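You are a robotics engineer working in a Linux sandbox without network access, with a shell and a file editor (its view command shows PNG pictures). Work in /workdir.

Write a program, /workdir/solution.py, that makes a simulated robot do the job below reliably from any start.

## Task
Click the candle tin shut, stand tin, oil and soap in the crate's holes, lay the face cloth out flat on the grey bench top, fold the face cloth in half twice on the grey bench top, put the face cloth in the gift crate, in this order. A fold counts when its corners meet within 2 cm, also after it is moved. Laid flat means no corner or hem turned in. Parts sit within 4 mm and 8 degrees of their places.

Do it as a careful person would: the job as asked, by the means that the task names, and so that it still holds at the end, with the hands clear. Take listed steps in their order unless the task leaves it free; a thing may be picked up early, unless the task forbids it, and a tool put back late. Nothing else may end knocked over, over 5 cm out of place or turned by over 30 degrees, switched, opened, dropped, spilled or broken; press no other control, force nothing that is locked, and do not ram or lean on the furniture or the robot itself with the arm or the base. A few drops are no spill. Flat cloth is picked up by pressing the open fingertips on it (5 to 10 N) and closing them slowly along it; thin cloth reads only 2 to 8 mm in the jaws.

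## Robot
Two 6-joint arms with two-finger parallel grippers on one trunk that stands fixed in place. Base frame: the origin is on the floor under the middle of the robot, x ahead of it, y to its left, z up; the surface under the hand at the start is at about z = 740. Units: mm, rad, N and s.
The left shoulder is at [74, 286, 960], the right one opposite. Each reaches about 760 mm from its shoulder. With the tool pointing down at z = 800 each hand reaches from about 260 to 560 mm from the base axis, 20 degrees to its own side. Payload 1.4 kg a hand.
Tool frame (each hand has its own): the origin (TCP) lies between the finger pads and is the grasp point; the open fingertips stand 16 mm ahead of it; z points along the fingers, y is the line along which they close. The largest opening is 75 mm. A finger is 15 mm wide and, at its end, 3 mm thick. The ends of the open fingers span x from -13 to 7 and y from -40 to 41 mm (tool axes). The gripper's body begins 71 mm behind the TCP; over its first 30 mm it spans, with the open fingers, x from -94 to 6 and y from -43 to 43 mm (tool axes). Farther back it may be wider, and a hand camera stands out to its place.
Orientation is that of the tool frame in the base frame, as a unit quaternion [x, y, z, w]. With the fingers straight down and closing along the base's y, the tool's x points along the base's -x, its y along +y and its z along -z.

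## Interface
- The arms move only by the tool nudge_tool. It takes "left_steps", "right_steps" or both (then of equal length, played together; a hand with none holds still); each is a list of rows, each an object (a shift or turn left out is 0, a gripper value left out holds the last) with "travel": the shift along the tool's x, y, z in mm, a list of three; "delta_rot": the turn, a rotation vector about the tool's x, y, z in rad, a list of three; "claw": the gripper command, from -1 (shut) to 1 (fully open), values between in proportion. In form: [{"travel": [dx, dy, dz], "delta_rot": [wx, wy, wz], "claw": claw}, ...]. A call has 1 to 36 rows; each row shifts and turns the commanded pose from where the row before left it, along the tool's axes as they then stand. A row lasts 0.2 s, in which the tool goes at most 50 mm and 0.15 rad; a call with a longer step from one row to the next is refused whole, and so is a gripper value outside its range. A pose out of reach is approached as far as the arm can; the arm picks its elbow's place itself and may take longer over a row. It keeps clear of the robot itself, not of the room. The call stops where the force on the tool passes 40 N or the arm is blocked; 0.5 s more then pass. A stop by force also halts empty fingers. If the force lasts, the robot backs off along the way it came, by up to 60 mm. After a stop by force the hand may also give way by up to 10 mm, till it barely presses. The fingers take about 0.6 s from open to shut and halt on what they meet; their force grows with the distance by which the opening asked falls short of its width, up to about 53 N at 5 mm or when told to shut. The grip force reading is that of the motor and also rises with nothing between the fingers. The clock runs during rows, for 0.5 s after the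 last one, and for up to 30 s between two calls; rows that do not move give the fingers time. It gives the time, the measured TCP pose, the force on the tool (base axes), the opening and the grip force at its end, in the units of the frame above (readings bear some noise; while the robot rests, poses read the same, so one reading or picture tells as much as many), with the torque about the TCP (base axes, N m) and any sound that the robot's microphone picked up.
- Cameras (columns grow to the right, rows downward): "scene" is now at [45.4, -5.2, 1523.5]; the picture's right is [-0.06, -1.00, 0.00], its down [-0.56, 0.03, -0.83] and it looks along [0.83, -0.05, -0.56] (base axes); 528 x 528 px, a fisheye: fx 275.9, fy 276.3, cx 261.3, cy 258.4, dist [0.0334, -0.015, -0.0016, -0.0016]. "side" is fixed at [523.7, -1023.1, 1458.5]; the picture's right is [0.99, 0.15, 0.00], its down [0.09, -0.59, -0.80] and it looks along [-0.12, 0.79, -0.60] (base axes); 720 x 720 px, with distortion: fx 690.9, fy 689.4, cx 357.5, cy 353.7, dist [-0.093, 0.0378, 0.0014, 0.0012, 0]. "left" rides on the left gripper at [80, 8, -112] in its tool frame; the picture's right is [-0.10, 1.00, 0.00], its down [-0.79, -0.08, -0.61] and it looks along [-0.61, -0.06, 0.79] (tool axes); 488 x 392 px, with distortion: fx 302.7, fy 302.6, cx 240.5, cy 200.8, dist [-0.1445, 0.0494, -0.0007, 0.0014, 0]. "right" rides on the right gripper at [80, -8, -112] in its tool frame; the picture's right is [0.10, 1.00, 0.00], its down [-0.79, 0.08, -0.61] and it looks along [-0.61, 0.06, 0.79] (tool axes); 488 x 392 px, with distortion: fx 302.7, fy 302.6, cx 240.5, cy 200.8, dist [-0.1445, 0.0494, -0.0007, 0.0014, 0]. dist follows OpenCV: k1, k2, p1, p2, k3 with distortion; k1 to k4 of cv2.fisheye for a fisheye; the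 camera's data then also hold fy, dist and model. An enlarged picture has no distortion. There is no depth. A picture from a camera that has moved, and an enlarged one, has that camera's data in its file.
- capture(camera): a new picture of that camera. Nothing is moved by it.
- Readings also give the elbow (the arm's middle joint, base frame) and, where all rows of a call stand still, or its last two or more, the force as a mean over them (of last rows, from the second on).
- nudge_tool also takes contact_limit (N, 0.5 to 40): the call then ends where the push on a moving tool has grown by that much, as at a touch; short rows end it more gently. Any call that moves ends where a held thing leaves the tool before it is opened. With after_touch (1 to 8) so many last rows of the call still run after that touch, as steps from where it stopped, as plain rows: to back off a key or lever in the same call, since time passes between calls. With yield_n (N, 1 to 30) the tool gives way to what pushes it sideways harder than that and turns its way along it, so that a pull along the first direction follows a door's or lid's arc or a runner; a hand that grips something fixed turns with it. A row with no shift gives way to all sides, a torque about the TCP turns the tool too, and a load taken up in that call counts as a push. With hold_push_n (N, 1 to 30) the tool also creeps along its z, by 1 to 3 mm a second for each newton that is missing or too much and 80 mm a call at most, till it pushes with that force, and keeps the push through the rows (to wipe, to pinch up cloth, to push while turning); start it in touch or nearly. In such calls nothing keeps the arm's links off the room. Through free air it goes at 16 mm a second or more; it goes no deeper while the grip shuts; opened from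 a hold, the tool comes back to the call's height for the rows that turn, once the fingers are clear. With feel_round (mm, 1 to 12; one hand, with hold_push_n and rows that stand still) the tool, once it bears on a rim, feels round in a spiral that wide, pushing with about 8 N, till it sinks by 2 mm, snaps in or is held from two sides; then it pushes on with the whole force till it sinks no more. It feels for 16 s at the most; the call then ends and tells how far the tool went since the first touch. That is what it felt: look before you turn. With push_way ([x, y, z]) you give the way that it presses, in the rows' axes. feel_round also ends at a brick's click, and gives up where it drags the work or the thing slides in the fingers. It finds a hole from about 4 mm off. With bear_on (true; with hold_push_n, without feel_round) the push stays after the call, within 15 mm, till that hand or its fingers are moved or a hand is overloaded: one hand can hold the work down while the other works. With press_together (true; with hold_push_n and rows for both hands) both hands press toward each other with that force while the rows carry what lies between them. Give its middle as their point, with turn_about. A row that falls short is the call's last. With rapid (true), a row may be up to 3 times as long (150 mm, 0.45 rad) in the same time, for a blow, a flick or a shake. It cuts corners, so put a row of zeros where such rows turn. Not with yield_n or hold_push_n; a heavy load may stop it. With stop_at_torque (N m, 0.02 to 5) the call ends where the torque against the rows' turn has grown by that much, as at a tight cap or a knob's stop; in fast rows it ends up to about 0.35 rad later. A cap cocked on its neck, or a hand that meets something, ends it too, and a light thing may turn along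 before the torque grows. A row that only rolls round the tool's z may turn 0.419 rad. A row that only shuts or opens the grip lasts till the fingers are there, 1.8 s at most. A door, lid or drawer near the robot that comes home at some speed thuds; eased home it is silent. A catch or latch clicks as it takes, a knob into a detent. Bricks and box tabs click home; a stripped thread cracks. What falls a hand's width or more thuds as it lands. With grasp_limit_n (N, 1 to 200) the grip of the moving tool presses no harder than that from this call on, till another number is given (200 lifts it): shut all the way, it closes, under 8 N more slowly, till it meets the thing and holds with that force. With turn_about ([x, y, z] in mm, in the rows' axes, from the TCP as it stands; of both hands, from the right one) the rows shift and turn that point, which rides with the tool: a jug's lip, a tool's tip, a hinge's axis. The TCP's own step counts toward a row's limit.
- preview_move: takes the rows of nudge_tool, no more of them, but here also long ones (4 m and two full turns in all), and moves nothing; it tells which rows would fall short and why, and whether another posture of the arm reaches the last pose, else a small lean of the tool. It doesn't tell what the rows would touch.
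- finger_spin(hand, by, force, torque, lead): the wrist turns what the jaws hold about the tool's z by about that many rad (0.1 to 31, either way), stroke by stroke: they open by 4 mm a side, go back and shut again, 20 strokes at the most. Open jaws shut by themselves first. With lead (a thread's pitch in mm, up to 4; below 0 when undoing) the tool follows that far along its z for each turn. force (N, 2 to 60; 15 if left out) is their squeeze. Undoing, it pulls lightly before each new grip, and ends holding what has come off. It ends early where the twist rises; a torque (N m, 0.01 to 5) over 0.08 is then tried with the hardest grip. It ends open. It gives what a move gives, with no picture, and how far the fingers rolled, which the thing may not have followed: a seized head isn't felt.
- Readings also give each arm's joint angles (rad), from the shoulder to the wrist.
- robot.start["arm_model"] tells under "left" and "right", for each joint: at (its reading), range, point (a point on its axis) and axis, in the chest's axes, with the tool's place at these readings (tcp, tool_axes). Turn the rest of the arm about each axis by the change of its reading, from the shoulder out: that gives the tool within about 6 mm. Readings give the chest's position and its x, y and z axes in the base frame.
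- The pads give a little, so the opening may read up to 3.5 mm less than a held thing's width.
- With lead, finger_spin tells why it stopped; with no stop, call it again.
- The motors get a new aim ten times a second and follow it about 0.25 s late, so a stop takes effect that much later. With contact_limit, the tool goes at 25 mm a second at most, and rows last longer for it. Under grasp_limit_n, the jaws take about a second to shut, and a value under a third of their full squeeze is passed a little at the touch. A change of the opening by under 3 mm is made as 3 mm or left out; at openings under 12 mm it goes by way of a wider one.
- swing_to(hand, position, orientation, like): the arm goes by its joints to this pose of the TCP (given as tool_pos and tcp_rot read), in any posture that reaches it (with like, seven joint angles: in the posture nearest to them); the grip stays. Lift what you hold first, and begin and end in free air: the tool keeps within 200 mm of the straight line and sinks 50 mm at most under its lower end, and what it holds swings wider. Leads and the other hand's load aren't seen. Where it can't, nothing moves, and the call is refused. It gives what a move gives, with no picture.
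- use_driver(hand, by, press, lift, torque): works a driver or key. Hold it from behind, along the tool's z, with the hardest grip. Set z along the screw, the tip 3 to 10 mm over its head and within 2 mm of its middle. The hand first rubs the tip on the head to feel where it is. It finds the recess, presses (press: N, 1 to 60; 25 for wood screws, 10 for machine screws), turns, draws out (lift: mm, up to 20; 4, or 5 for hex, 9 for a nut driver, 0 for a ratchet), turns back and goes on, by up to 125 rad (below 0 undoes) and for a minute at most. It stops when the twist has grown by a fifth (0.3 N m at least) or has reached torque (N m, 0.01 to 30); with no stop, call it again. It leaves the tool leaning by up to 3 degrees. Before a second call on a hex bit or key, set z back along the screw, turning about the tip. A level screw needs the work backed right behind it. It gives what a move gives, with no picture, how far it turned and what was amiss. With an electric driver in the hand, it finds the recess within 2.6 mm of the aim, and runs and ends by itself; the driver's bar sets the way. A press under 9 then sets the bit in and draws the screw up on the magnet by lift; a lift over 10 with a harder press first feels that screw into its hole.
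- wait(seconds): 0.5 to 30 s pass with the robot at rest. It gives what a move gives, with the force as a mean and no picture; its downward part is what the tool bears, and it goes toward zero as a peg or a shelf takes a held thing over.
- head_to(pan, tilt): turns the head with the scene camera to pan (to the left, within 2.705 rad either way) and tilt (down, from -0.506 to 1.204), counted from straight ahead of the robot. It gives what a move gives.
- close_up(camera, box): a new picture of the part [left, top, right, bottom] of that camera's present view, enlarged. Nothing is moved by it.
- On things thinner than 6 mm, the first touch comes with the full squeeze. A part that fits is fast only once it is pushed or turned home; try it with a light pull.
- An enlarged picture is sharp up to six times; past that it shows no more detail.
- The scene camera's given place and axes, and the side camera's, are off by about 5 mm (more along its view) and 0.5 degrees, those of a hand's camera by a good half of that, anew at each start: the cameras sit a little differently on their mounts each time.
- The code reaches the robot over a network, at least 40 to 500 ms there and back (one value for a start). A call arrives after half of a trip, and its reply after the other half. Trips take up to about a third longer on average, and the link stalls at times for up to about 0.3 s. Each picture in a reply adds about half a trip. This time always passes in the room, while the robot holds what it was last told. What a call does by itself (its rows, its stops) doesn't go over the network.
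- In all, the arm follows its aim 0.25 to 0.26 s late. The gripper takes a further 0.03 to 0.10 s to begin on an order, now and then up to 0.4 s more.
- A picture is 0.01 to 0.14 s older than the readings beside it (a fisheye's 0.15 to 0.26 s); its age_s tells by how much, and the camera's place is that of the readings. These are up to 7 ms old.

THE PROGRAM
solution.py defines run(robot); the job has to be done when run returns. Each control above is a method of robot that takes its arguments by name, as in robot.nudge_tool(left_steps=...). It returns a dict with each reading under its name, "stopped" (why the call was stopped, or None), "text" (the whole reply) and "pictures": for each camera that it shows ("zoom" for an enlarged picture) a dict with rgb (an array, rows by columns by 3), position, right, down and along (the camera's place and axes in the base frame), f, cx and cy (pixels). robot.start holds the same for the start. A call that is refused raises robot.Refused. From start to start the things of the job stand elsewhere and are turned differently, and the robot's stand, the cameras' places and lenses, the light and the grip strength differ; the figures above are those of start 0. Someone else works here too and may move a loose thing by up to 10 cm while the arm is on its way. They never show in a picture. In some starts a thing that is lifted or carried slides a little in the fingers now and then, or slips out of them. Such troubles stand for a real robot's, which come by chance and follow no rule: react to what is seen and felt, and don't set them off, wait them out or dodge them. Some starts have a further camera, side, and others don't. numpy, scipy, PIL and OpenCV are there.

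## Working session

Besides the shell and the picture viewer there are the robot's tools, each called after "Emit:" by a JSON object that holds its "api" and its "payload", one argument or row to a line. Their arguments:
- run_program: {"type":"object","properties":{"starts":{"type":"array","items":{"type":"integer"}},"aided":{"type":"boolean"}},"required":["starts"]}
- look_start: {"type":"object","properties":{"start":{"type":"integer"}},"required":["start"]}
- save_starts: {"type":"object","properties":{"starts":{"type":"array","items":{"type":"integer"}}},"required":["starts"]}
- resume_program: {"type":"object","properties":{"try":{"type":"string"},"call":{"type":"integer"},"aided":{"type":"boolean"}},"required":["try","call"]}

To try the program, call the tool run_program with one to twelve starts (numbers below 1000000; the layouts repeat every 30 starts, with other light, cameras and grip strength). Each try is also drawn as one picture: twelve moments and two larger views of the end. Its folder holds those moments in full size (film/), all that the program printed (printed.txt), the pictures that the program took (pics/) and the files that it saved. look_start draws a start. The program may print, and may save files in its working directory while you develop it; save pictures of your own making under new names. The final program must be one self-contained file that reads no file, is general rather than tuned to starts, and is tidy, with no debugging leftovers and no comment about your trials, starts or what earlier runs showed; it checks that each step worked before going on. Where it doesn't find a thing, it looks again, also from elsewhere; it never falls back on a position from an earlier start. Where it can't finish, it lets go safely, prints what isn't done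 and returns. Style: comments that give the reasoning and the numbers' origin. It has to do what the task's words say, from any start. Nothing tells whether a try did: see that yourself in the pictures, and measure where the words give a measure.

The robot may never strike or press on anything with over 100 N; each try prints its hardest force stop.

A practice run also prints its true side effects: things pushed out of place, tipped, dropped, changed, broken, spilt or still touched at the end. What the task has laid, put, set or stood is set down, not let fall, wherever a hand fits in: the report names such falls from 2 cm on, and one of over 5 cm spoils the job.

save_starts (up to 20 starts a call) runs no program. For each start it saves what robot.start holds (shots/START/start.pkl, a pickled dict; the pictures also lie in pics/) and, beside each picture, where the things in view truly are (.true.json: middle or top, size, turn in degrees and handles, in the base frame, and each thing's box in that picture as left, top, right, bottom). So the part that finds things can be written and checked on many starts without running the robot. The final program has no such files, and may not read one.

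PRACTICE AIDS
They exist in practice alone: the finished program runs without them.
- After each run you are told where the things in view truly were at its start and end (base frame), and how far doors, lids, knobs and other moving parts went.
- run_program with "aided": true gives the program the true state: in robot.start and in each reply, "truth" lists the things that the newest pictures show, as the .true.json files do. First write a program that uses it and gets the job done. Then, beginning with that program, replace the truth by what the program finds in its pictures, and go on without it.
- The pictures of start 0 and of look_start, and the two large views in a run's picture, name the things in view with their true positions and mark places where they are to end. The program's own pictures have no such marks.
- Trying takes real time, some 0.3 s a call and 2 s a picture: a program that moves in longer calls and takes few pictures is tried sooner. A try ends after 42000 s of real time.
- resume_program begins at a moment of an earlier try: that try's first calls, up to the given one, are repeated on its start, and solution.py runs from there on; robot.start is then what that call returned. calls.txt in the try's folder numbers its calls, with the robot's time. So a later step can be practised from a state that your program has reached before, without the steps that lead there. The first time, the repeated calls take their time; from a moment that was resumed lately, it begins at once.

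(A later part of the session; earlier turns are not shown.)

```bash
cd /workdir && cat src/50_placing.py
```

```text
# -------------------------------------------------- moving the small things
# How high on each thing the fingertips reach. On the tin and the bottle they stay above the
# crate's rim when these stand in their holes, and on the soap above the block.
GRIP_HEIGHT = {LID: 2.5, OPEN_TIN: 20.0, TIN: 38.0, OIL: 36.0, SOAP: 20.5}
TILTS = np.array([0, 0.15, 0.3, 0.42, 0.54, 0.65, 0.75, 0.84, 0.92, 1.0])
SQUEEZE = 45.0                      # holds against a push of about 22 N
IN_HAND = np.array([3, 3, 3, 0.02, 0.03, 0.03])     # how a thing may shift in the fingers

# The arm, its TCP's pose in the thing's frame as it takes it and as it sets it down, and the target.
Transfer = namedtuple("Transfer", "arm take give target cost")


def grips_on(thing, askew=False):
    """TCP poses in a thing's frame, by tilt and azimuth, with the lowest part of the fingertips on
    its axis. A cube that is taken askew turns its faces to the jaws as they shut."""
    azimuths = np.arange(4) * np.pi / 2 if thing.square and not askew else np.arange(24) * np.pi / 12
    R = tool(azimuths, TILTS[:, None])
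    edge = np.minimum(TILTS / 0.7, 0.7)[:, None, None]
    return pose(UP * (GRIP_HEIGHT[thing] + 6 * (1 - edge) * abs(R[..., 2:, 0])) - FINGERTIP * R[..., 2] - 6 * edge * R[..., 0], R)


def backed(T, by, up=0.0):
    """A hand's pose drawn back along its fingers, and raised."""
    return shifted(T, up * UP - by * T[..., :3, 2])


def hovering(T, thing):
    """The pose from which a hand looks at a thing before it takes it at T."""
    return backed(T, thing.height - GRIP_HEIGHT[thing] + 32, 12)


def grip_costs(rig, arm, T, opening, but):
    """What it costs to have a hand at the poses T, and a little above and behind; infinite where
    the arm doesn't reach or touches something."""
    slack = np.minimum(arm.slack(T), np.minimum(arm.slack(backed(T, 0, 35)), arm.slack(backed(T, 55, 25))))
    cost, within = np.full(slack.shape, np.inf), slack > 0.04
    if within.any():
        hand, T = hand_spheres(arm.side, opening), T[within]
        solids = rig.things(but) + rig.cloth + [rig.wall()]
        room = np.min([rig.room(arm, T, opening, rig.other(arm).rest, solids),
                       gap(moved_spheres(backed(T, 30, 8), hand), solids),
                       gap(moved_spheres(backed(T, 50, 12), hand), OWN_BODY) - 15,
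                       gap(moved_spheres(T, hand[hand[:, 2] < -20]), rig.furniture()) - 2], 0)
        cost[within] = np.where(room > 1.5, np.maximum(10 - room, 0) / 20 + 1.5 * np.maximum(0.3 - slack[within], 0), np.inf)
    return cost


def plan_transfer(rig, thing, targets, costs=(0.0,), start=None, askew=False, most_tilt=1.0):
    """The cheapest Transfer of a thing, from its place or from `start`, to one of the targets, or
    None. An upright hand is the stiffest, so tilt costs."""
    takes, gives, plans = grips_on(thing, askew), grips_on(thing), []
    start, width = rig.places[thing] if start is None else start, 2 * thing.radius
    for arm in rig.arms:
        taking = grip_costs(rig, arm, start @ takes, min(width * (1 + 0.35 * askew) + 14, WIDE_OPEN), [thing])
        taking += np.where(abs((start @ takes)[..., 2, 1]) < 0.1, 0, np.inf)        # the jaws stay level
        if askew:
            taking += np.array([0, 0.1, 0.4, np.inf, 0.4, 0.1] * 4)
        for target, extra in zip(targets, costs) if np.isfinite(taking.min()) else ():
            giving = grip_costs(rig, arm, target @ gives, width + 7, [thing] + [OPEN_TIN] * (thing is LID))
            total = np.where(TILTS <= most_tilt, TILTS, np.inf) + taking.min(1) + giving.min(1) + extra
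            k = np.argmin(total)
            plans.append(Transfer(arm, takes[k, np.argmin(taking[k])], gives[k, np.argmin(giving[k])], target, total[k]))
    return min([plan for plan in plans if np.isfinite(plan.cost)], key=lambda plan: plan.cost, default=None)


def plan_move(rig, thing, towards, avoid=()):
    """A Transfer of a thing to a free spot of the bench, in the head's sight and near a point."""
    grid = np.stack(np.meshgrid(*[np.arange(50 - half, half - 45, 25) for half in BENCH]), -1).reshape(-1, 2)
    spots = apply(rig.bench, at_height(grid, 10))
    room = distance(spots, rig.things(but=[thing]) + rig.cloth + list(avoid)) - thing.radius
    costs = norm(spots[:, :2] - towards[:2]) / 300 + np.maximum(60 - room, 0) / 50
    costs += np.maximum(np.min([norm((spots - arm_base(side))[:, :2]) for side in (1, -1)], 0) - 450, 0) / 150
    best = [k for k in np.argsort(costs) if room[k] > 22 and distance(spots[k] + 120 * UP, OWN_BODY) > 90][:60:6]
    targets = [standing(spots[k], bearing(spots[k] - arm_base(np.sign(spots[k, 1]) or 1))) for k in best]
    return plan_transfer(rig, thing, targets, costs[best]) or thing.square and plan_transfer(
        rig, thing, targets, costs[best], askew=True) or None


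def settle(rig, arm, T, **options):
    """Goes to a pose, and then takes out what the soft joints have left."""
    return rig.move({arm: T}, 20, **options) or norm((T - arm.T)[:3, 3]) > 0.4 and rig.move({arm: T})


def take(rig, thing, plan):
    """Looks at a thing from just above, grips it and lifts it."""
    arm, width, known = plan.arm, 2 * thing.radius, rig.places[thing]
    opening = min(width * (1.35 if thing.square else 1) + 16, WIDE_OPEN)
    rig.travel({arm: hovering(known @ plan.take, thing), rig.other(arm): rig.other(arm).rest}, WIDE_OPEN)
    fit = locate(rig, rig.hand_close_view(arm, apply(known, thing.middle), 75), thing, [known], 20, 4)
    if fit is None or norm((fit.T - known)[:3, 3]) > 16:
        del rig.places[thing]
        raise Trouble(f"the {thing.name} is not where it was")
    rig.places[thing] = T = fit.T if thing.square or lean_of(known) > 0.6 else pose(fit.T[:3, 3], known[:3, :3])
    rig.move({arm: backed(T @ plan.take, thing.height - GRIP_HEIGHT[thing] + 8, 3)}, 20, opening)
    if settle(rig, arm, T @ plan.take, contact_limit=8):
        rig.move({arm: hovering(T @ plan.take, thing)}, 20)
        raise Trouble(f"the fingers met something on their way to the {thing.name}")
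    rig.still([arm], [-1, None], grasp_limit_n=SQUEEZE)
    log("gripped", thing.name, arm.opening, "off", (inv(arm.T) @ T @ plan.take)[:3, 3], arm.force)  #D
    if abs(arm.opening + 1.5 - width) > 4:
        release(rig, arm, thing)
        raise Trouble(f"the {thing.name} is not squarely in the fingers")
    # The jaws centre it, and its own turn no longer matters: it counts as held the way it is to be set down.
    arm.held, arm.grip = thing, inv(arm.T) @ rig.places.pop(thing) @ plan.take @ inv(plan.give)
    arm.grip[1, 3] = 0.0
    arm.grip[:3, :3] = plan.give[:3, :3].T
    rig.move({arm: [backed(arm.T, 0, 10), backed(arm.T, 15, 35)]}, 15)
    check_hold(rig, arm)


def release(rig, arm, thing):
    """Opens the fingers just clear of a thing and draws them back."""
    arm.held = None
    rig.still([arm], [claw_for(max(arm.opening + 1.5, 2 * thing.radius) + 7), None], grasp_limit_n=200)
    T = arm.T
    if rig.move({arm: [backed(T, 12, 8), hovering(T, thing)]}, 15):
        rig.move({arm: backed(T, 12, thing.height + 15)}, 15)


def check_hold(rig, arm):
    """Measures how the thing sits in the fingers, where it may have slid or swung."""
    thing, T = arm.held, arm.T @ arm.grip
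    if arm.opening < 2 * thing.radius - 6:
        raise Trouble(f"the {thing.name} slipped out of the fingers")
    view = rig.hand_close_view(arm, apply(T, thing.middle), 62)
    if thing is LID and OPEN_TIN in rig.places:     # copper before copper shows no outline
        view.screens += [apply(rig.places[OPEN_TIN], 1.15 * hull) for hull in OPEN_TIN.hulls]
    evidence, spread = evidence_for(rig, view, thing), IN_HAND * (1, 1, 1, 1, 1, thing.square)
    fit = max([fit_edges(view, thing, T, spread, (), None, 2.5), fit_edges(view, thing, T, spread, (), evidence, 13),
               fit_edges(view, thing, T, spread * (3, 1, 3, 1, 5, 1), (), evidence, 20)],
              key=lambda fit: fit.share - 0.015 * norm((fit.T - T)[:3, 3]) - lean_of(inv(T) @ fit.T))
    log("hold", thing.name, fit.share, "shift", (fit.T - T)[:3, 3], "lean", np.degrees(lean_of(fit.T)), np.sqrt(np.diag(fit.covariance))[:3])  #D
    if fit.share > 0.35:
        arm.grip = inv(arm.T) @ fit.T


def sight_seat(rig, arm, base):
    """Measures the crate or the open tin, with the held thing just above it. Gives the small move
    from where it is known to be to where this hand sees it."""
    known, others = rig.places[base], rig.things(but=[base])
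    spot = seat_of(rig, arm.held)[:3, 3] if base is CRATE else apply(known, base.middle)
    view = rig.hand_close_view(arm, spot, 130 if base is CRATE else 60)
    view.screens += arm.held.bodies(arm.T @ arm.grip)
    if base is CRATE:
        fit = fit_edges(view, base, snap_edges(view, base, known, others, 10), PLACED, others, None, 4)
    else:
        fit = locate(rig, view, base, [known], 14, 3)
    if fit is None or fit.share < 0.45:
        raise Trouble(f"the {base.name} is not where it was")
    seen = fit.T if base is CRATE else pose(fit.T[:3, 3], known[:3, :3])
    log("seat", base.name, fit.share, "shift", apply(seen @ inv(known), spot) - spot, np.degrees([yaw_of(fit.T) - yaw_of(known), lean_of(fit.T)]))  #D
    return seen @ inv(known)


def leading(T, push):
    """The aim at which a hand stays at T while it pushes straight down with so many newtons. Its
    wrist is soft, so a tilted hand would else shove the work away along its fingers."""
    lead = 2.3 * push * T[..., 2:3, 2] * T[..., :3, 2] * (1, 1, 0)
    return pose(T[..., :3, 3] + lead, rotmat(np.cross(lead, UP) / 240) @ T[..., :3, :3])


def push_down(rig, arm, push, rows, before=0.0):
    """Lowers a hand till it pushes with a force, or changes its push from what it was before."""
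    T = arm.T
    track = between(T, leading(T, push - before), 4)[np.minimum(np.arange(rows), 3)]
    rig.play({arm: track}, hold_push_n=push, push_way=downward([arm]))
    log("pushed", push, (arm.T - T)[:3, 3], arm.force, rig.heard)  #D


def set_down(rig, arm, target):
    """Stands the held thing on the bench and lets go."""
    thing = arm.held
    rig.travel({arm: backed(target @ inv(arm.grip), 10, 30)})
    check_hold(rig, arm)
    rig.move({arm: backed(target @ inv(arm.grip), 0, 9)}, 10, contact_limit=12)
    push_down(rig, arm, 2.0, 7)
    rig.places[thing] = standing((arm.T @ arm.grip)[:2, 3], yaw_of(arm.T @ arm.grip))
    release(rig, arm, thing)


def give_up_hold(rig, arm, back):
    """After trouble: puts what the hand still holds back at the place that it came from."""
    if arm.held and arm.opening > 2 * arm.held.radius - 6:
        rig.move({arm: backed(arm.T, 10, 25)}, 12)
        set_down(rig, arm, back)
    elif arm.held:
        arm.held = None
        rig.still([arm], [1, None], grasp_limit_n=200)


def carry_to(rig, thing, plan, deliver):
    """Takes a thing and has `deliver` set it down; it is put back if that fails."""
    back = standing(rig.places[thing][:2, 3], yaw_of(rig.places[thing] @ plan.take @ inv(plan.give)))
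    log("transfer", thing.name, plan.arm.name, fmt(rig.places[thing] @ plan.take), "->", fmt(plan.target @ plan.give), plan.cost)  #D
    try:
        take(rig, thing, plan)
        deliver(rig, plan.arm, plan.target)
    finally:
        give_up_hold(rig, plan.arm, back)


def move_thing(rig, thing, towards, avoid=()):
    plan = plan_move(rig, thing, towards, avoid)
    if plan is None:
        raise NoWay(f"no hand can move the {thing.name}")
    carry_to(rig, thing, plan, set_down)


def entries(rig, arm, target, mouth):
    """Ways into a seat whose mouth lies so far above the target, the easiest first. Its play is
    under 1 mm, less than the arm's error. So the thing is tipped, and its low edge is let down 4 mm
    clear of the rim, swept against it, righted, and eased off it again. The soft wrist takes up
    what the sweep goes too far. The arm errs most along its reach, so that is the way to sweep."""
    thing, ways = arm.held, []
    slant, outward = np.sqrt(2) if thing.square else 1.0, bearing(target[:3, 3] - arm_base(arm.side))
    reach, tip = slant * thing.radius, 0.21 if thing is OIL else 0.16
    corners = yaw_of(target) + np.pi / 4 + np.arange(4) * np.pi / 2
    for angle in corners if thing.square else outward + np.arange(8) * np.pi / 4:
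        low = at_height(heading(angle), 0)
        sweep = -low if thing is LID else low       # a lid goes round its neck
        keys = [(-4 * slant, 4, tip), (8, 4, tip), (6, 4, 0), (-5, 4, 0), (0, 4, 0), (-4, -6, tip), (0, -8, tip)]
        way = np.array([pose(target[:3, 3] + reach * low + out * sweep + (mouth + up) * UP, rotmat(lean * np.cross(UP, low)))
                        @ pose(-reach * low, target[:3, :3]) @ inv(arm.grip) for out, up, lean in keys])
        hand = moved_spheres(way, hand_spheres(arm.side, arm.opening))
        room = min(gap(hand, rig.things(but=[OPEN_TIN]) + rig.furniture()).min(), gap(hand, OWN_BODY).min() - 12, 6)
        ease = min(room / 6, arm.slack(way).min() / 0.12)
        if ease > 0:
            ways.append((ease + 0.3 * np.cos(2 * (angle - outward)) + 0.05 * sweep[:2] @ heading(outward), way[:5]))
    ways.sort(key=lambda pair: -pair[0])
    return [way for _, way in ways[:4]] or [backed(target @ inv(arm.grip), 0, mouth + 4)[None].repeat(5, 0)]


def put_in(rig, arm, base, target, mouth):
    """Sets the held thing into its seat on the crate or the open tin. Both are measured in the same
    hand's pictures, so that the arm's errors drop out. The joints have some play, so a correction
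    is checked by another look. Gives the target as seen."""
    for attempt in range(4):
        over = backed(target @ inv(arm.grip), 45, mouth + 10)
        rig.travel({arm: over}) if attempt == 0 and not DEBUG.get("again") else rig.move({arm: [backed(arm.T, 0, 24), over]}, 15)
        check_hold(rig, arm)
        seen = sight_seat(rig, arm, base) @ target
        ways = entries(rig, arm, seen, mouth)
        way = ways[attempt % len(ways)]
        way = ways[DEBUG["way"] % len(ways)] if "way" in DEBUG else way  #D
        rig.move({arm: [backed(way[0], 4, 14), way[0]]}, 12)
        for _ in range(3 * (base is CRATE)):
            better = sight_seat(rig, arm, base) @ target
            way, seen = better @ inv(seen) @ way, better
            aside = at_height(heading(bearing(way[0, :3, 3] - arm_base(arm.side)) + np.pi / 2), 0)
            miss = (way[0] - arm.T)[:3, 3] @ aside
            log("  aim", (way[0] - arm.T)[:3, 3], miss)  #D
            if abs(miss) < 1.3:
                break
            rig.move({arm: shifted(arm.T, miss * aside)})
        way = shifted(way, DEBUG.get("miss", np.zeros(3)))  #D
        way = leading(shifted(way, UP * (arm.T - way[0])[2, 3]), 3.0)
        keys = [arm.T, *way[[0, 0, 1, 2, 3, 4, 4]]]
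        track = np.concatenate([between(A, B, n) for A, B, n in zip(keys, keys[1:], (1, 4, 7, 5, 8, 3, 3))])
        rig.play({arm: track}, hold_push_n=3.0, push_way=downward([arm]))
        log("entered", arm.held.name, len(ways), np.degrees(tool_angles(way[0, :3, :3]) - tool_angles(way[-1, :3, :3])), (arm.T @ arm.grip - seen)[:3, 3], np.degrees(lean_of(arm.T @ arm.grip)), arm.force)  #D
        if (arm.T @ arm.grip - seen)[2, 3] < 7:
            return seen
        if DEBUG.get("once"): return None  #D
    raise Trouble(f"the {arm.held.name} did not go into its place")


def insert(rig, arm, target):
    """Stands the held thing in its hole, and looks that it is there."""
    thing = arm.held
    seen = put_in(rig, arm, CRATE, target, CRATE.BLOCK_TOP - CRATE.FLOOR)
    release(rig, arm, thing)
    view, others = rig.hand_close_view(arm, apply(seen, thing.middle), 62), rig.things(but=[CRATE])
    others += CRATE.solids(seen @ inv(target) @ rig.places[CRATE])
    fit = max([fit_edges(view, thing, seen, PLACED / 2, others, evidence, window)
               for evidence, window in ((None, 4), (evidence_for(rig, view, thing), 13))], key=lambda fit: fit.share)
    log("seated", thing.name, fit.share, (fit.T - seen)[:3, 3], np.degrees(lean_of(fit.T)))  #D
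    if fit.share < 0.3 or norm((fit.T - seen)[:3, 3]) > 11:
        raise Trouble(f"the {thing.name} is not seen standing in its hole")
    rig.places[thing] = target


def push_home(rig, arm, before, pushes):
    """Pushes with one force after the other till a click is heard, and takes the push off again."""
    for push in pushes:
        if "snap" not in rig.heard:
            push_down(rig, arm, push, 10, before)
            before = push
    push_down(rig, arm, 1.0, 7, before)
    return "snap" in rig.heard


def put_lid_on(rig, arm, target):
    """Sets the held lid on the tin, and pushes it home as hard as the fingers hold it."""
    rig.heard = ""
    put_in(rig, arm, OPEN_TIN, target, OPEN_TIN.height - LID_SEAT)
    rig.lid_on, rig.tin_shut = True, push_home(rig, arm, 3.0, (11, 19))
    rig.places[TIN] = rig.places.pop(OPEN_TIN)
    release(rig, arm, LID)


def press_lid(rig):
    """Presses the middle of the lid with the shut fingers, harder and harder, till it clicks."""
    known, presses = rig.places[TIN], shifted(grips_on(LID), UP * (TIN.height - GRIP_HEIGHT[LID]))
    costs = np.array([grip_costs(rig, arm, known @ presses, WIDE_OPEN, [TIN]) + TILTS[:, None] for arm in rig.arms])
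    if not np.isfinite(costs.min()):
        raise NoWay("no hand can press on the lid")
    k, tilt, azimuth = np.unravel_index(np.argmin(costs), costs.shape)
    arm, press = rig.arms[k], presses[tilt, azimuth]
    rig.travel({arm: backed(known @ press, 25, 12), rig.other(arm): rig.other(arm).rest}, WIDE_OPEN)
    fit = locate(rig, rig.hand_close_view(arm, apply(known, TIN.middle), 75), TIN, [known], 20, 4)
    if fit is None:
        del rig.places[TIN]
        raise Trouble("the tin is not where it was")
    T, rig.heard = pose(fit.T[:3, 3], known[:3, :3]) @ press, ""
    rig.move({arm: backed(T, 0, 12)}, 20, 0.0, rest=2)
    push_down(rig, arm, 4.0, 8)
    rig.tin_shut = push_home(rig, arm, 4.0, (19, 25, 30))
    rig.move({arm: [backed(T, 0, 14), backed(T, 25, 16)]}, 15)
    if not rig.tin_shut:
        raise Trouble("the lid did not click")
```

```bash
cd /workdir && ls runs/024_start37 | head -20; grep -n "def fold2" -A28 dev/c8.py; grep -n "def plan_second_fold" -A22 -r runs/024_start37/*.py | head -60; grep -h "T f2" runs/024_start*/log.txt | cut -c1-190 | head -60
```

```text
calls.txt
dbg
film
film.png
log.txt
pics
printed.txt
solution.py
state_cal.pkl
state_flat0.pkl
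state_half0.pkl
state_quarter0.pkl
1594:def plan_second_fold(rig, ends, inside=65.0, opening=48.0, inset=18.0, short=40.0, level=30.0, **options):
1595-    """`ends` holds the open corner and the folded one of the end that is taken, then of the other."""
1596-    way, frames = bearing(ends[2] + ends[3] - ends[0] - ends[1]), []
1597-    for corner, folded in (ends[:2], ends[2:]):
1598-        along = unit(folded - corner)
1599-        frames.append(standing(corner + inside * along, way + wrap(bearing(along) + QUARTER - way, np.pi)))
1600-    return plan_flip(rig, *frames, [Pinch((0, 0), (0, 0), tilted_along(0), opening)], inset, short, level, **options)
1601-
1602-
1603-# ---- development only
1604-import os, pickle, time, traceback
1605-np.set_printoptions(precision=1, suppress=True, linewidth=190)
1606-DEBUG = {'n': 0, 'rig': None, 'show': True, 'dir': '.', 'ims': None}
1607-def now():
1608-    return DEBUG['rig'].time if DEBUG['rig'] is not None else 0.0
1609-def log(*a):
1610-    line = '%6.1f ' % now() + ' '.join('%.2f' % x if isinstance(x, (float, np.floating)) else str(x) for x in a)
1611-    if DEBUG['rig'] is None: print(line)
1612-    else: open('log.txt', 'a').write(line + '\n')
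1613-def save_image(im, name):
1614-    DEBUG['n'] += 1
1615-    if DEBUG['ims'] is not None: DEBUG['ims'].append(im); return
1616-    os.makedirs(DEBUG['dir'] + '/dbg', exist_ok=True)
 193.2   T f2 before [35.9] [[-1, -5, 5], [-3, -7, 15], [-289, 4, 15], [-299, -1, 3]] [[-676, -401, 246]]
 198.5   T f2 down [47.8] [[-1, -5, 5], [-3, -7, 15], [-289, 4, 15], [-299, -1, 3]] [[-279, -58, 16]]
 207.8   T f2 pinched [7.6] [[-9, -7, 4], [-10, -8, 15], [-293, -1, 8], [-298, -13, 3]] [[-270, -49, 6]]
 212.3   T f2 laid [7.3] [[-15, -2, 4], [-17, -5, 15], [-90, -16, 36], [-104, -33, 26]] [[-72, -71, 33]]
 222.3   T f2 after [44.6] [[-15, -2, 4], [-16, -4, 11], [-8, -18, 14], [-17, -19, 23]] [[-671, -407, 247]]
 260.6   T f2 before [35.6] [[0, -23, 3], [0, -6, 11], [-295, 0, 5], [-298, -19, 3]] [[-563, -553, 246]]
 266.6   T f2 down [47.7] [[0, -23, 3], [0, -6, 11], [-295, 0, 5], [-298, -19, 3]] [[-280, -50, 14]]
 272.3   T f2 pinched [6.8] [[-12, -20, 3], [-12, -5, 12], [-295, 3, 11], [-289, -14, 3]] [[-275, -36, 2]]
 277.4   T f2 laid [6.5] [[-14, -18, 3], [-13, -3, 9], [-94, -12, 40], [-86, -27, 28]] [[-69, -48, 36]]
 288.3   T f2 after [43.7] [[-14, -18, 3], [-13, -3, 4], [-18, 1, 14], [-36, -17, 27]] [[-560, -558, 246]]
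 177.2   T f2 before [35.8] [[-3, -7, 5], [-2, -6, 14], [-294, -10, 14], [-300, -5, 5]] [[-674, -396, 242]]
 182.4   T f2 down [47.7] [[-3, -7, 5], [-2, -6, 14], [-294, -10, 14], [-300, -5, 5]] [[-285, -58, 15]]
 187.1   T f2 pinched [10.1] [[-9, -6, 5], [-8, -5, 14], [-277, -6, 35], [-299, -8, 9]] [[-275, -48, 4]]
 191.3   T f2 laid [9.1] [[-12, -4, 5], [-11, -3, 14], [-67, -4, 56], [-98, -9, 41]] [[-70, -49, 33]]
 200.8   T f2 after [43.7] [[-12, -4, 5], [-11, -3, 11], [-29, -2, 17], [-42, 6, 22]] [[-671, -399, 244]]
 205.3   T f2 before [36.2] [[-3, -13, 3], [-1, -13, 19], [-291, -12, 19], [-301, -12, 3]] [[-566, -562, 243]]
 211.1   T f2 down [48.2] [[-3, -13, 3], [-1, -13, 19], [-291, -12, 19], [-301, -12, 3]] [[-283, -69, 15]]
 215.2   T f2 pinched [8.0] [[-10, -15, 3], [-8, -16, 19], [-294, -6, 24], [-305, -13, 3]] [[-277, -59, 2]]
 219.8   T f2 laid [7.2] [[-15, -11, 3], [-13, -12, 15], [-74, -10, 56], [-100, -22, 40]] [[-70, -70, 37]]
 230.1   T f2 after [44.0] [[-15, -11, 3], [-12, -12, 9], [-26, -9, 14], [-37, -9, 25]] [[-563, -566, 245]]
 253.2   T f2 before [35.6] [[-10, 1, 3], [-1, -12, 13], [-294, -9, 13], [-306, -22, 4]] [[-627, -577, 247]]
 259.1   T f2 down [47.6] [[-10, 1, 3], [-1, -12, 13], [-294, -9, 13], [-306, -22, 4]] [[-279, -46, 16]]
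 270.0   T f2 pinched [6.0] [[-18, 3, 3], [-8, -9, 12], [-292, 2, 14], [-300, -13, 3]] [[-271, -26, 5]]
 274.9   T f2 laid [4.2] [[-23, 6, 3], [-13, -5, 12], [-85, -14, 47], [-105, -44, 27]] [[-71, -50, 34]]
 285.6   T f2 after [43.6] [[-23, 6, 3], [-13, -5, 11], [-20, -12, 15], [-28, -17, 21]] [[-626, -580, 243]]
 153.4   T f2 before [36.4] [[1, -20, 3], [3, -7, 13], [-293, -13, 13], [-295, -19, 5]] [[-426, -540, 244]]
 158.8   T f2 down [48.2] [[1, -20, 3], [3, -7, 13], [-293, -13, 13], [-295, -19, 5]] [[-285, -54, 14]]
 164.1   T f2 pinched [8.4] [[-12, -17, 3], [-10, -5, 13], [-286, -17, 24], [-289, -22, 10]] [[-279, -52, 4]]
 168.8   T f2 laid [6.7] [[-12, -17, 3], [-10, -5, 13], [-78, -14, 59], [-87, -24, 42]] [[-69, -50, 36]]
 178.0   T f2 after [43.7] [[-11, -18, 3], [-10, -5, 10], [-19, -8, 16], [-32, -13, 23]] [[-424, -545, 249]]
 175.4   T f2 before [35.7] [[-4, -7, 3], [1, -8, 8], [-291, -8, 13], [-300, -16, 4]] [[-608, -545, 243]]
 181.7   T f2 down [47.7] [[-4, -7, 3], [1, -8, 8], [-291, -8, 13], [-300, -16, 4]] [[-279, -46, 16]]
 190.7   T f2 pinched [7.7] [[-10, -7, 3], [-4, -8, 8], [-286, 1, 27], [-285, -7, 11]] [[-272, -27, 7]]
 196.0   T f2 laid [6.7] [[-17, -2, 3], [-12, -3, 8], [-82, -14, 47], [-84, -24, 34]] [[-69, -48, 37]]
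 207.1   T f2 after [43.8] [[-17, -2, 3], [-12, -3, 8], [-20, -10, 17], [-34, -17, 25]] [[-602, -548, 245]]
 244.8   T f2 before [36.0] [[-1, -3, 3], [-2, -7, 14], [-286, -7, 16], [-298, -4, 8]] [[-665, -418, 245]]
 250.3   T f2 down [47.9] [[-1, -3, 3], [-2, -7, 14], [-286, -7, 16], [-298, -4, 8]] [[-285, -50, 13]]
 253.7   T f2 pinched [8.6] [[-8, -3, 3], [-9, -7, 13], [-277, 2, 31], [-297, -7, 10]] [[-276, -40, 5]]
 258.1   T f2 laid [6.3] [[-12, 1, 3], [-14, -2, 12], [-58, -10, 57], [-94, -16, 38]] [[-71, -51, 32]]
 268.0   T f2 after [43.9] [[-12, 1, 3], [-14, -2, 10], [-22, -12, 16], [-32, -5, 23]] [[-664, -419, 245]]
 313.0   T f2 before [35.6] [[-12, -2, 3], [-1, -12, 17], [-290, -11, 13], [-308, -31, 3]] [[-639, -532, 243]]
 319.3   T f2 down [47.6] [[-12, -2, 3], [-1, -12, 17], [-290, -11, 13], [-308, -31, 3]] [[-277, -49, 17]]
 323.2   T f2 pinched [7.4] [[-18, 0, 3], [-8, -12, 18], [-279, 0, 13], [-280, -16, 3]] [[-269, -35, 7]]
 328.7   T f2 laid [7.2] [[-23, 3, 3], [-13, -8, 18], [-86, -12, 37], [-85, -28, 24]] [[-71, -48, 35]]
 340.5   T f2 after [44.5] [[-23, 3, 3], [-13, -6, 14], [-17, -11, 36], [-74, -20, 29]] [[-638, -537, 246]]
```

```bash
cd /workdir && sed -n 1560,1601p runs/024_start37/solution.py; grep -n "^def fold2" -A22 runs/024_start37/solution.py; cat src/10_geometry.py | sed -n 1,110p
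```

```text
# -------------------------------------------------------- folding the cloth

def middle_of(edge):
    return edge[np.argmin(abs(norm(edge - edge[0]) - norm(edge - edge[-1])))]


def tilted_along(line):
    """Grips whose jaws close along a line, at several tilts; the carry keeps the one it begins with."""
    return [(tool(line + way, tilt), 0.4 * abs(tilt)) for way in (QUARTER, -QUARTER) for tilt in (0, 0.25, 0.5, 0.7)]


def plan_flip(rig, edge, goal, pinches, inset, short, level, lean=0.0, creep=0.0, peak=0.4):
    """Lifts an edge over to a goal. Both are frames whose x points along the carry."""
    opening = pinches[0].opening
    start, site = edge @ pose([inset + creep * opening / 2, 0, 0]), goal @ pose([-short, 0, 0])
    span = norm(site[:2, 3] - start[:2, 3])
    lift = [(0.1 * span, 30), (0.28 * span, 0.72 * peak * span), (0.5 * span, peak * span)]
    lay = [(-0.28 * span, 0.72 * peak * span + level / 2, 0, -lean / 2), (-0.1 * span, level + 25, 0, -lean), (0, level, 0, -lean)]
    return plan_carry(rig, start, pinches, lift, site[None], np.zeros(1), lay, 0.0, creep)


def edge_frame(left, right):
    return standing((left + right) / 2, bearing(left - right) - QUARTER)


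def plan_first_fold(rig, corners, aside=0.0, skew=0.0, opening=36.0, inset=13.0, short=30.0, level=18.0, **options):
    """`corners` run anticlockwise from the left end of the hem that is taken."""
    a, b, c, d = corners
    half = norm(a - b) / 2 - 16
    pinches = [Pinch((0, y * half), (0, y * half), tilted_along(0), opening) for y in (1, -1)]
    goal = edge_frame(d, c) @ pose([0, aside, 0], turn(2, skew))
    return plan_flip(rig, edge_frame(a, b), goal, pinches, inset, short, level, **options)


def plan_second_fold(rig, ends, inside=65.0, opening=48.0, inset=18.0, short=40.0, level=30.0, **options):
    """`ends` holds the open corner and the folded one of the end that is taken, then of the other."""
    way, frames = bearing(ends[2] + ends[3] - ends[0] - ends[1]), []
    for corner, folded in (ends[:2], ends[2:]):
        along = unit(folded - corner)
        frames.append(standing(corner + inside * along, way + wrap(bearing(along) + QUARTER - way, np.pi)))
    return plan_flip(rig, *frames, [Pinch((0, 0), (0, 0), tilted_along(0), opening)], inset, short, level, **options)

1739:def fold2(rig,o,way,idx,side,drift=(12,0,4),release=44.,**P):
1740-    ia,ib,ic,id_=idx; order=[ic,ib,ia,id_] if side>0 else [id_,ia,ib,ic]; ends=strip_ends(o,way,side)
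1741-    cy=plan_second_fold(rig,ends,**P); axes=[cy.site[:2,0],cy.site[:2,1]*np.sign(cy.site[:2,1]@way)]
1742-    F=axes_frame(ends[2],axes); log('ends',ints(apply(inv(F),at_height(ends,740))[:,:2])); o=go(rig,cy,F,order,'f2',drift,release)
1743-    log('RES2',P,*stack(rig,order,axes),'sides',ints(o.sides))
1744-    return o,order,axes
1745-def plan_shift(rig,o,axes,over=0.,inside=8,opening=60.,aside=0.):
1746-    end,side=axes; mids=[middle_of(e) for e in o.edges]; mid=lambda w:mids[np.argmax([(m-o.centre)@w for m in mids])]
1747-    L=125; p=mid(-end); way=unit(mid(end)-p); p=p+inside*way+aside*side
1748-    sites=free_sites(rig,[(-40,-100),(170,-100),(170,100),(-40,100)],[(180,-85),(180,85)],3000)
1749-    costs=norm(apply(sites,[(70,0,0)])[:,0,:2]-(430,0))/100; b=np.argsort(costs)[:200]
1750-    lay=[(L+15,L+60),(L+12,L+20),(.8*L,.88*L,0,.3*over),(.48*L,.56*L,0,.7*over),(.2*L,40,0,over),(0,20,0,over)]
1751-    return plan_carry(rig,standing(p,bearing(way)),[Pinch((0,0),(0,0),tilted_along(0),opening)],[(5,50),(40,130),(60,L+70)],sites[b],costs[b],lay)
1752-def relay(rig,o,order,axes,**P):
1753-    cy=plan_shift(rig,o,axes,**P); F=axes_frame(cy.start[:2,3],axes); new=[(cy.site@inv(cy.start))[:2,:2]@a for a in axes]
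1754-    old=globals()['trace']
1755-    def tr(rig,tag): log('  S',tag,[a.opening for a in cy.holds],*stack(rig,order,axes if tag in ('before','pinched') else new))
1756-    globals()['trace']=tr
1757-    try: o=go(rig,cy,F,order,'re',(-8,0,4),50.)
1758-    finally: globals()['trace']=old
1759-    log('RES3',P,*stack(rig,order,new),'sides',ints(o.sides)); return o,new
1760-
1761-def cycle(rig,o,rng,n):
from collections import namedtuple
from functools import cached_property, lru_cache
from itertools import permutations, product

import cv2
import numpy as np
from numpy.linalg import inv
from scipy.ndimage import gaussian_filter1d
from scipy.optimize import least_squares
from scipy.spatial.transform import Rotation

# Units are mm, rad and N. Poses are 4 x 4 matrices in the base frame.
TABLE = 740.0                       # the bench top's height, from the task
UP = np.array([0.0, 0.0, 1.0])


class Trouble(Exception):
    """A step that did not work; the caller may look again and retry."""


class NoWay(Trouble):
    """A step for which no move could be planned."""


# ---------------------------------------------------------------- geometry

def turn(axis, angle):
    """Rotation matrices about x (0), y (1) or z (2), for any array of angles."""
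    angle = np.asarray(angle, float)
    i, j = (axis + 1) % 3, (axis + 2) % 3
    R = np.zeros(angle.shape + (3, 3))
    R[..., axis, axis] = 1
    R[..., i, i] = R[..., j, j] = np.cos(angle)
    R[..., j, i] = np.sin(angle)
    R[..., i, j] = -np.sin(angle)
    return R


def pose(p, R=np.eye(3)):
    p = np.asarray(p, float)
    T = np.zeros(np.broadcast_shapes(p.shape[:-1], R.shape[:-2]) + (4, 4))
    T[..., :3, :3], T[..., :3, 3], T[..., 3, 3] = R, p, 1
    return T


def standing(xy, yaw=0.0, z=TABLE):
    """The pose of an upright thing whose foot is at xy."""
    return pose(at_height(xy, z), turn(2, yaw))


def shifted(T, by):
    return pose(T[..., :3, 3] + by, T[..., :3, :3])


def apply(T, points):
    return np.asarray(points, float) @ np.swapaxes(T[..., :3, :3], -1, -2) + (
        T[..., None, :3, 3] if T.ndim > 2 else T[:3, 3])


def rotvec(R):
    return Rotation.from_matrix(R).as_rotvec()


def rotmat(v):
    angle = norm(v)[..., None, None]
    K = np.cross(np.eye(3), unit(v)[..., None, :])
    return np.eye(3) + np.sin(angle) * K + (1 - np.cos(angle)) * K @ K


def wrap(angle, period=2 * np.pi):
    return (angle + period / 2) % period - period / 2


def unit(v):
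    return v / (np.linalg.norm(v, axis=-1, keepdims=True) + 1e-12)


def norm(v):
    return np.linalg.norm(v, axis=-1)


def bearing(v):
    return np.arctan2(v[..., 1], v[..., 0])


def heading(angle):
    return np.stack([np.cos(angle), np.sin(angle)], -1)


def cross2(a, b):
    return a[..., 0] * b[..., 1] - a[..., 1] * b[..., 0]


def at_height(xy, z):
    xy = np.asarray(xy, float)[..., :2]
    return np.concatenate([xy, np.broadcast_to(z, xy.shape[:-1])[..., None]], -1)


def yaw_of(T):
    return bearing(T[..., :2, 0])


def lean_of(T):
    """The angle between a thing's own z and the vertical."""
    return np.arccos(np.clip(T[2, 2], -1, 1))


FINGERS_DOWN = np.diag([-1.0, 1.0, -1.0])
```

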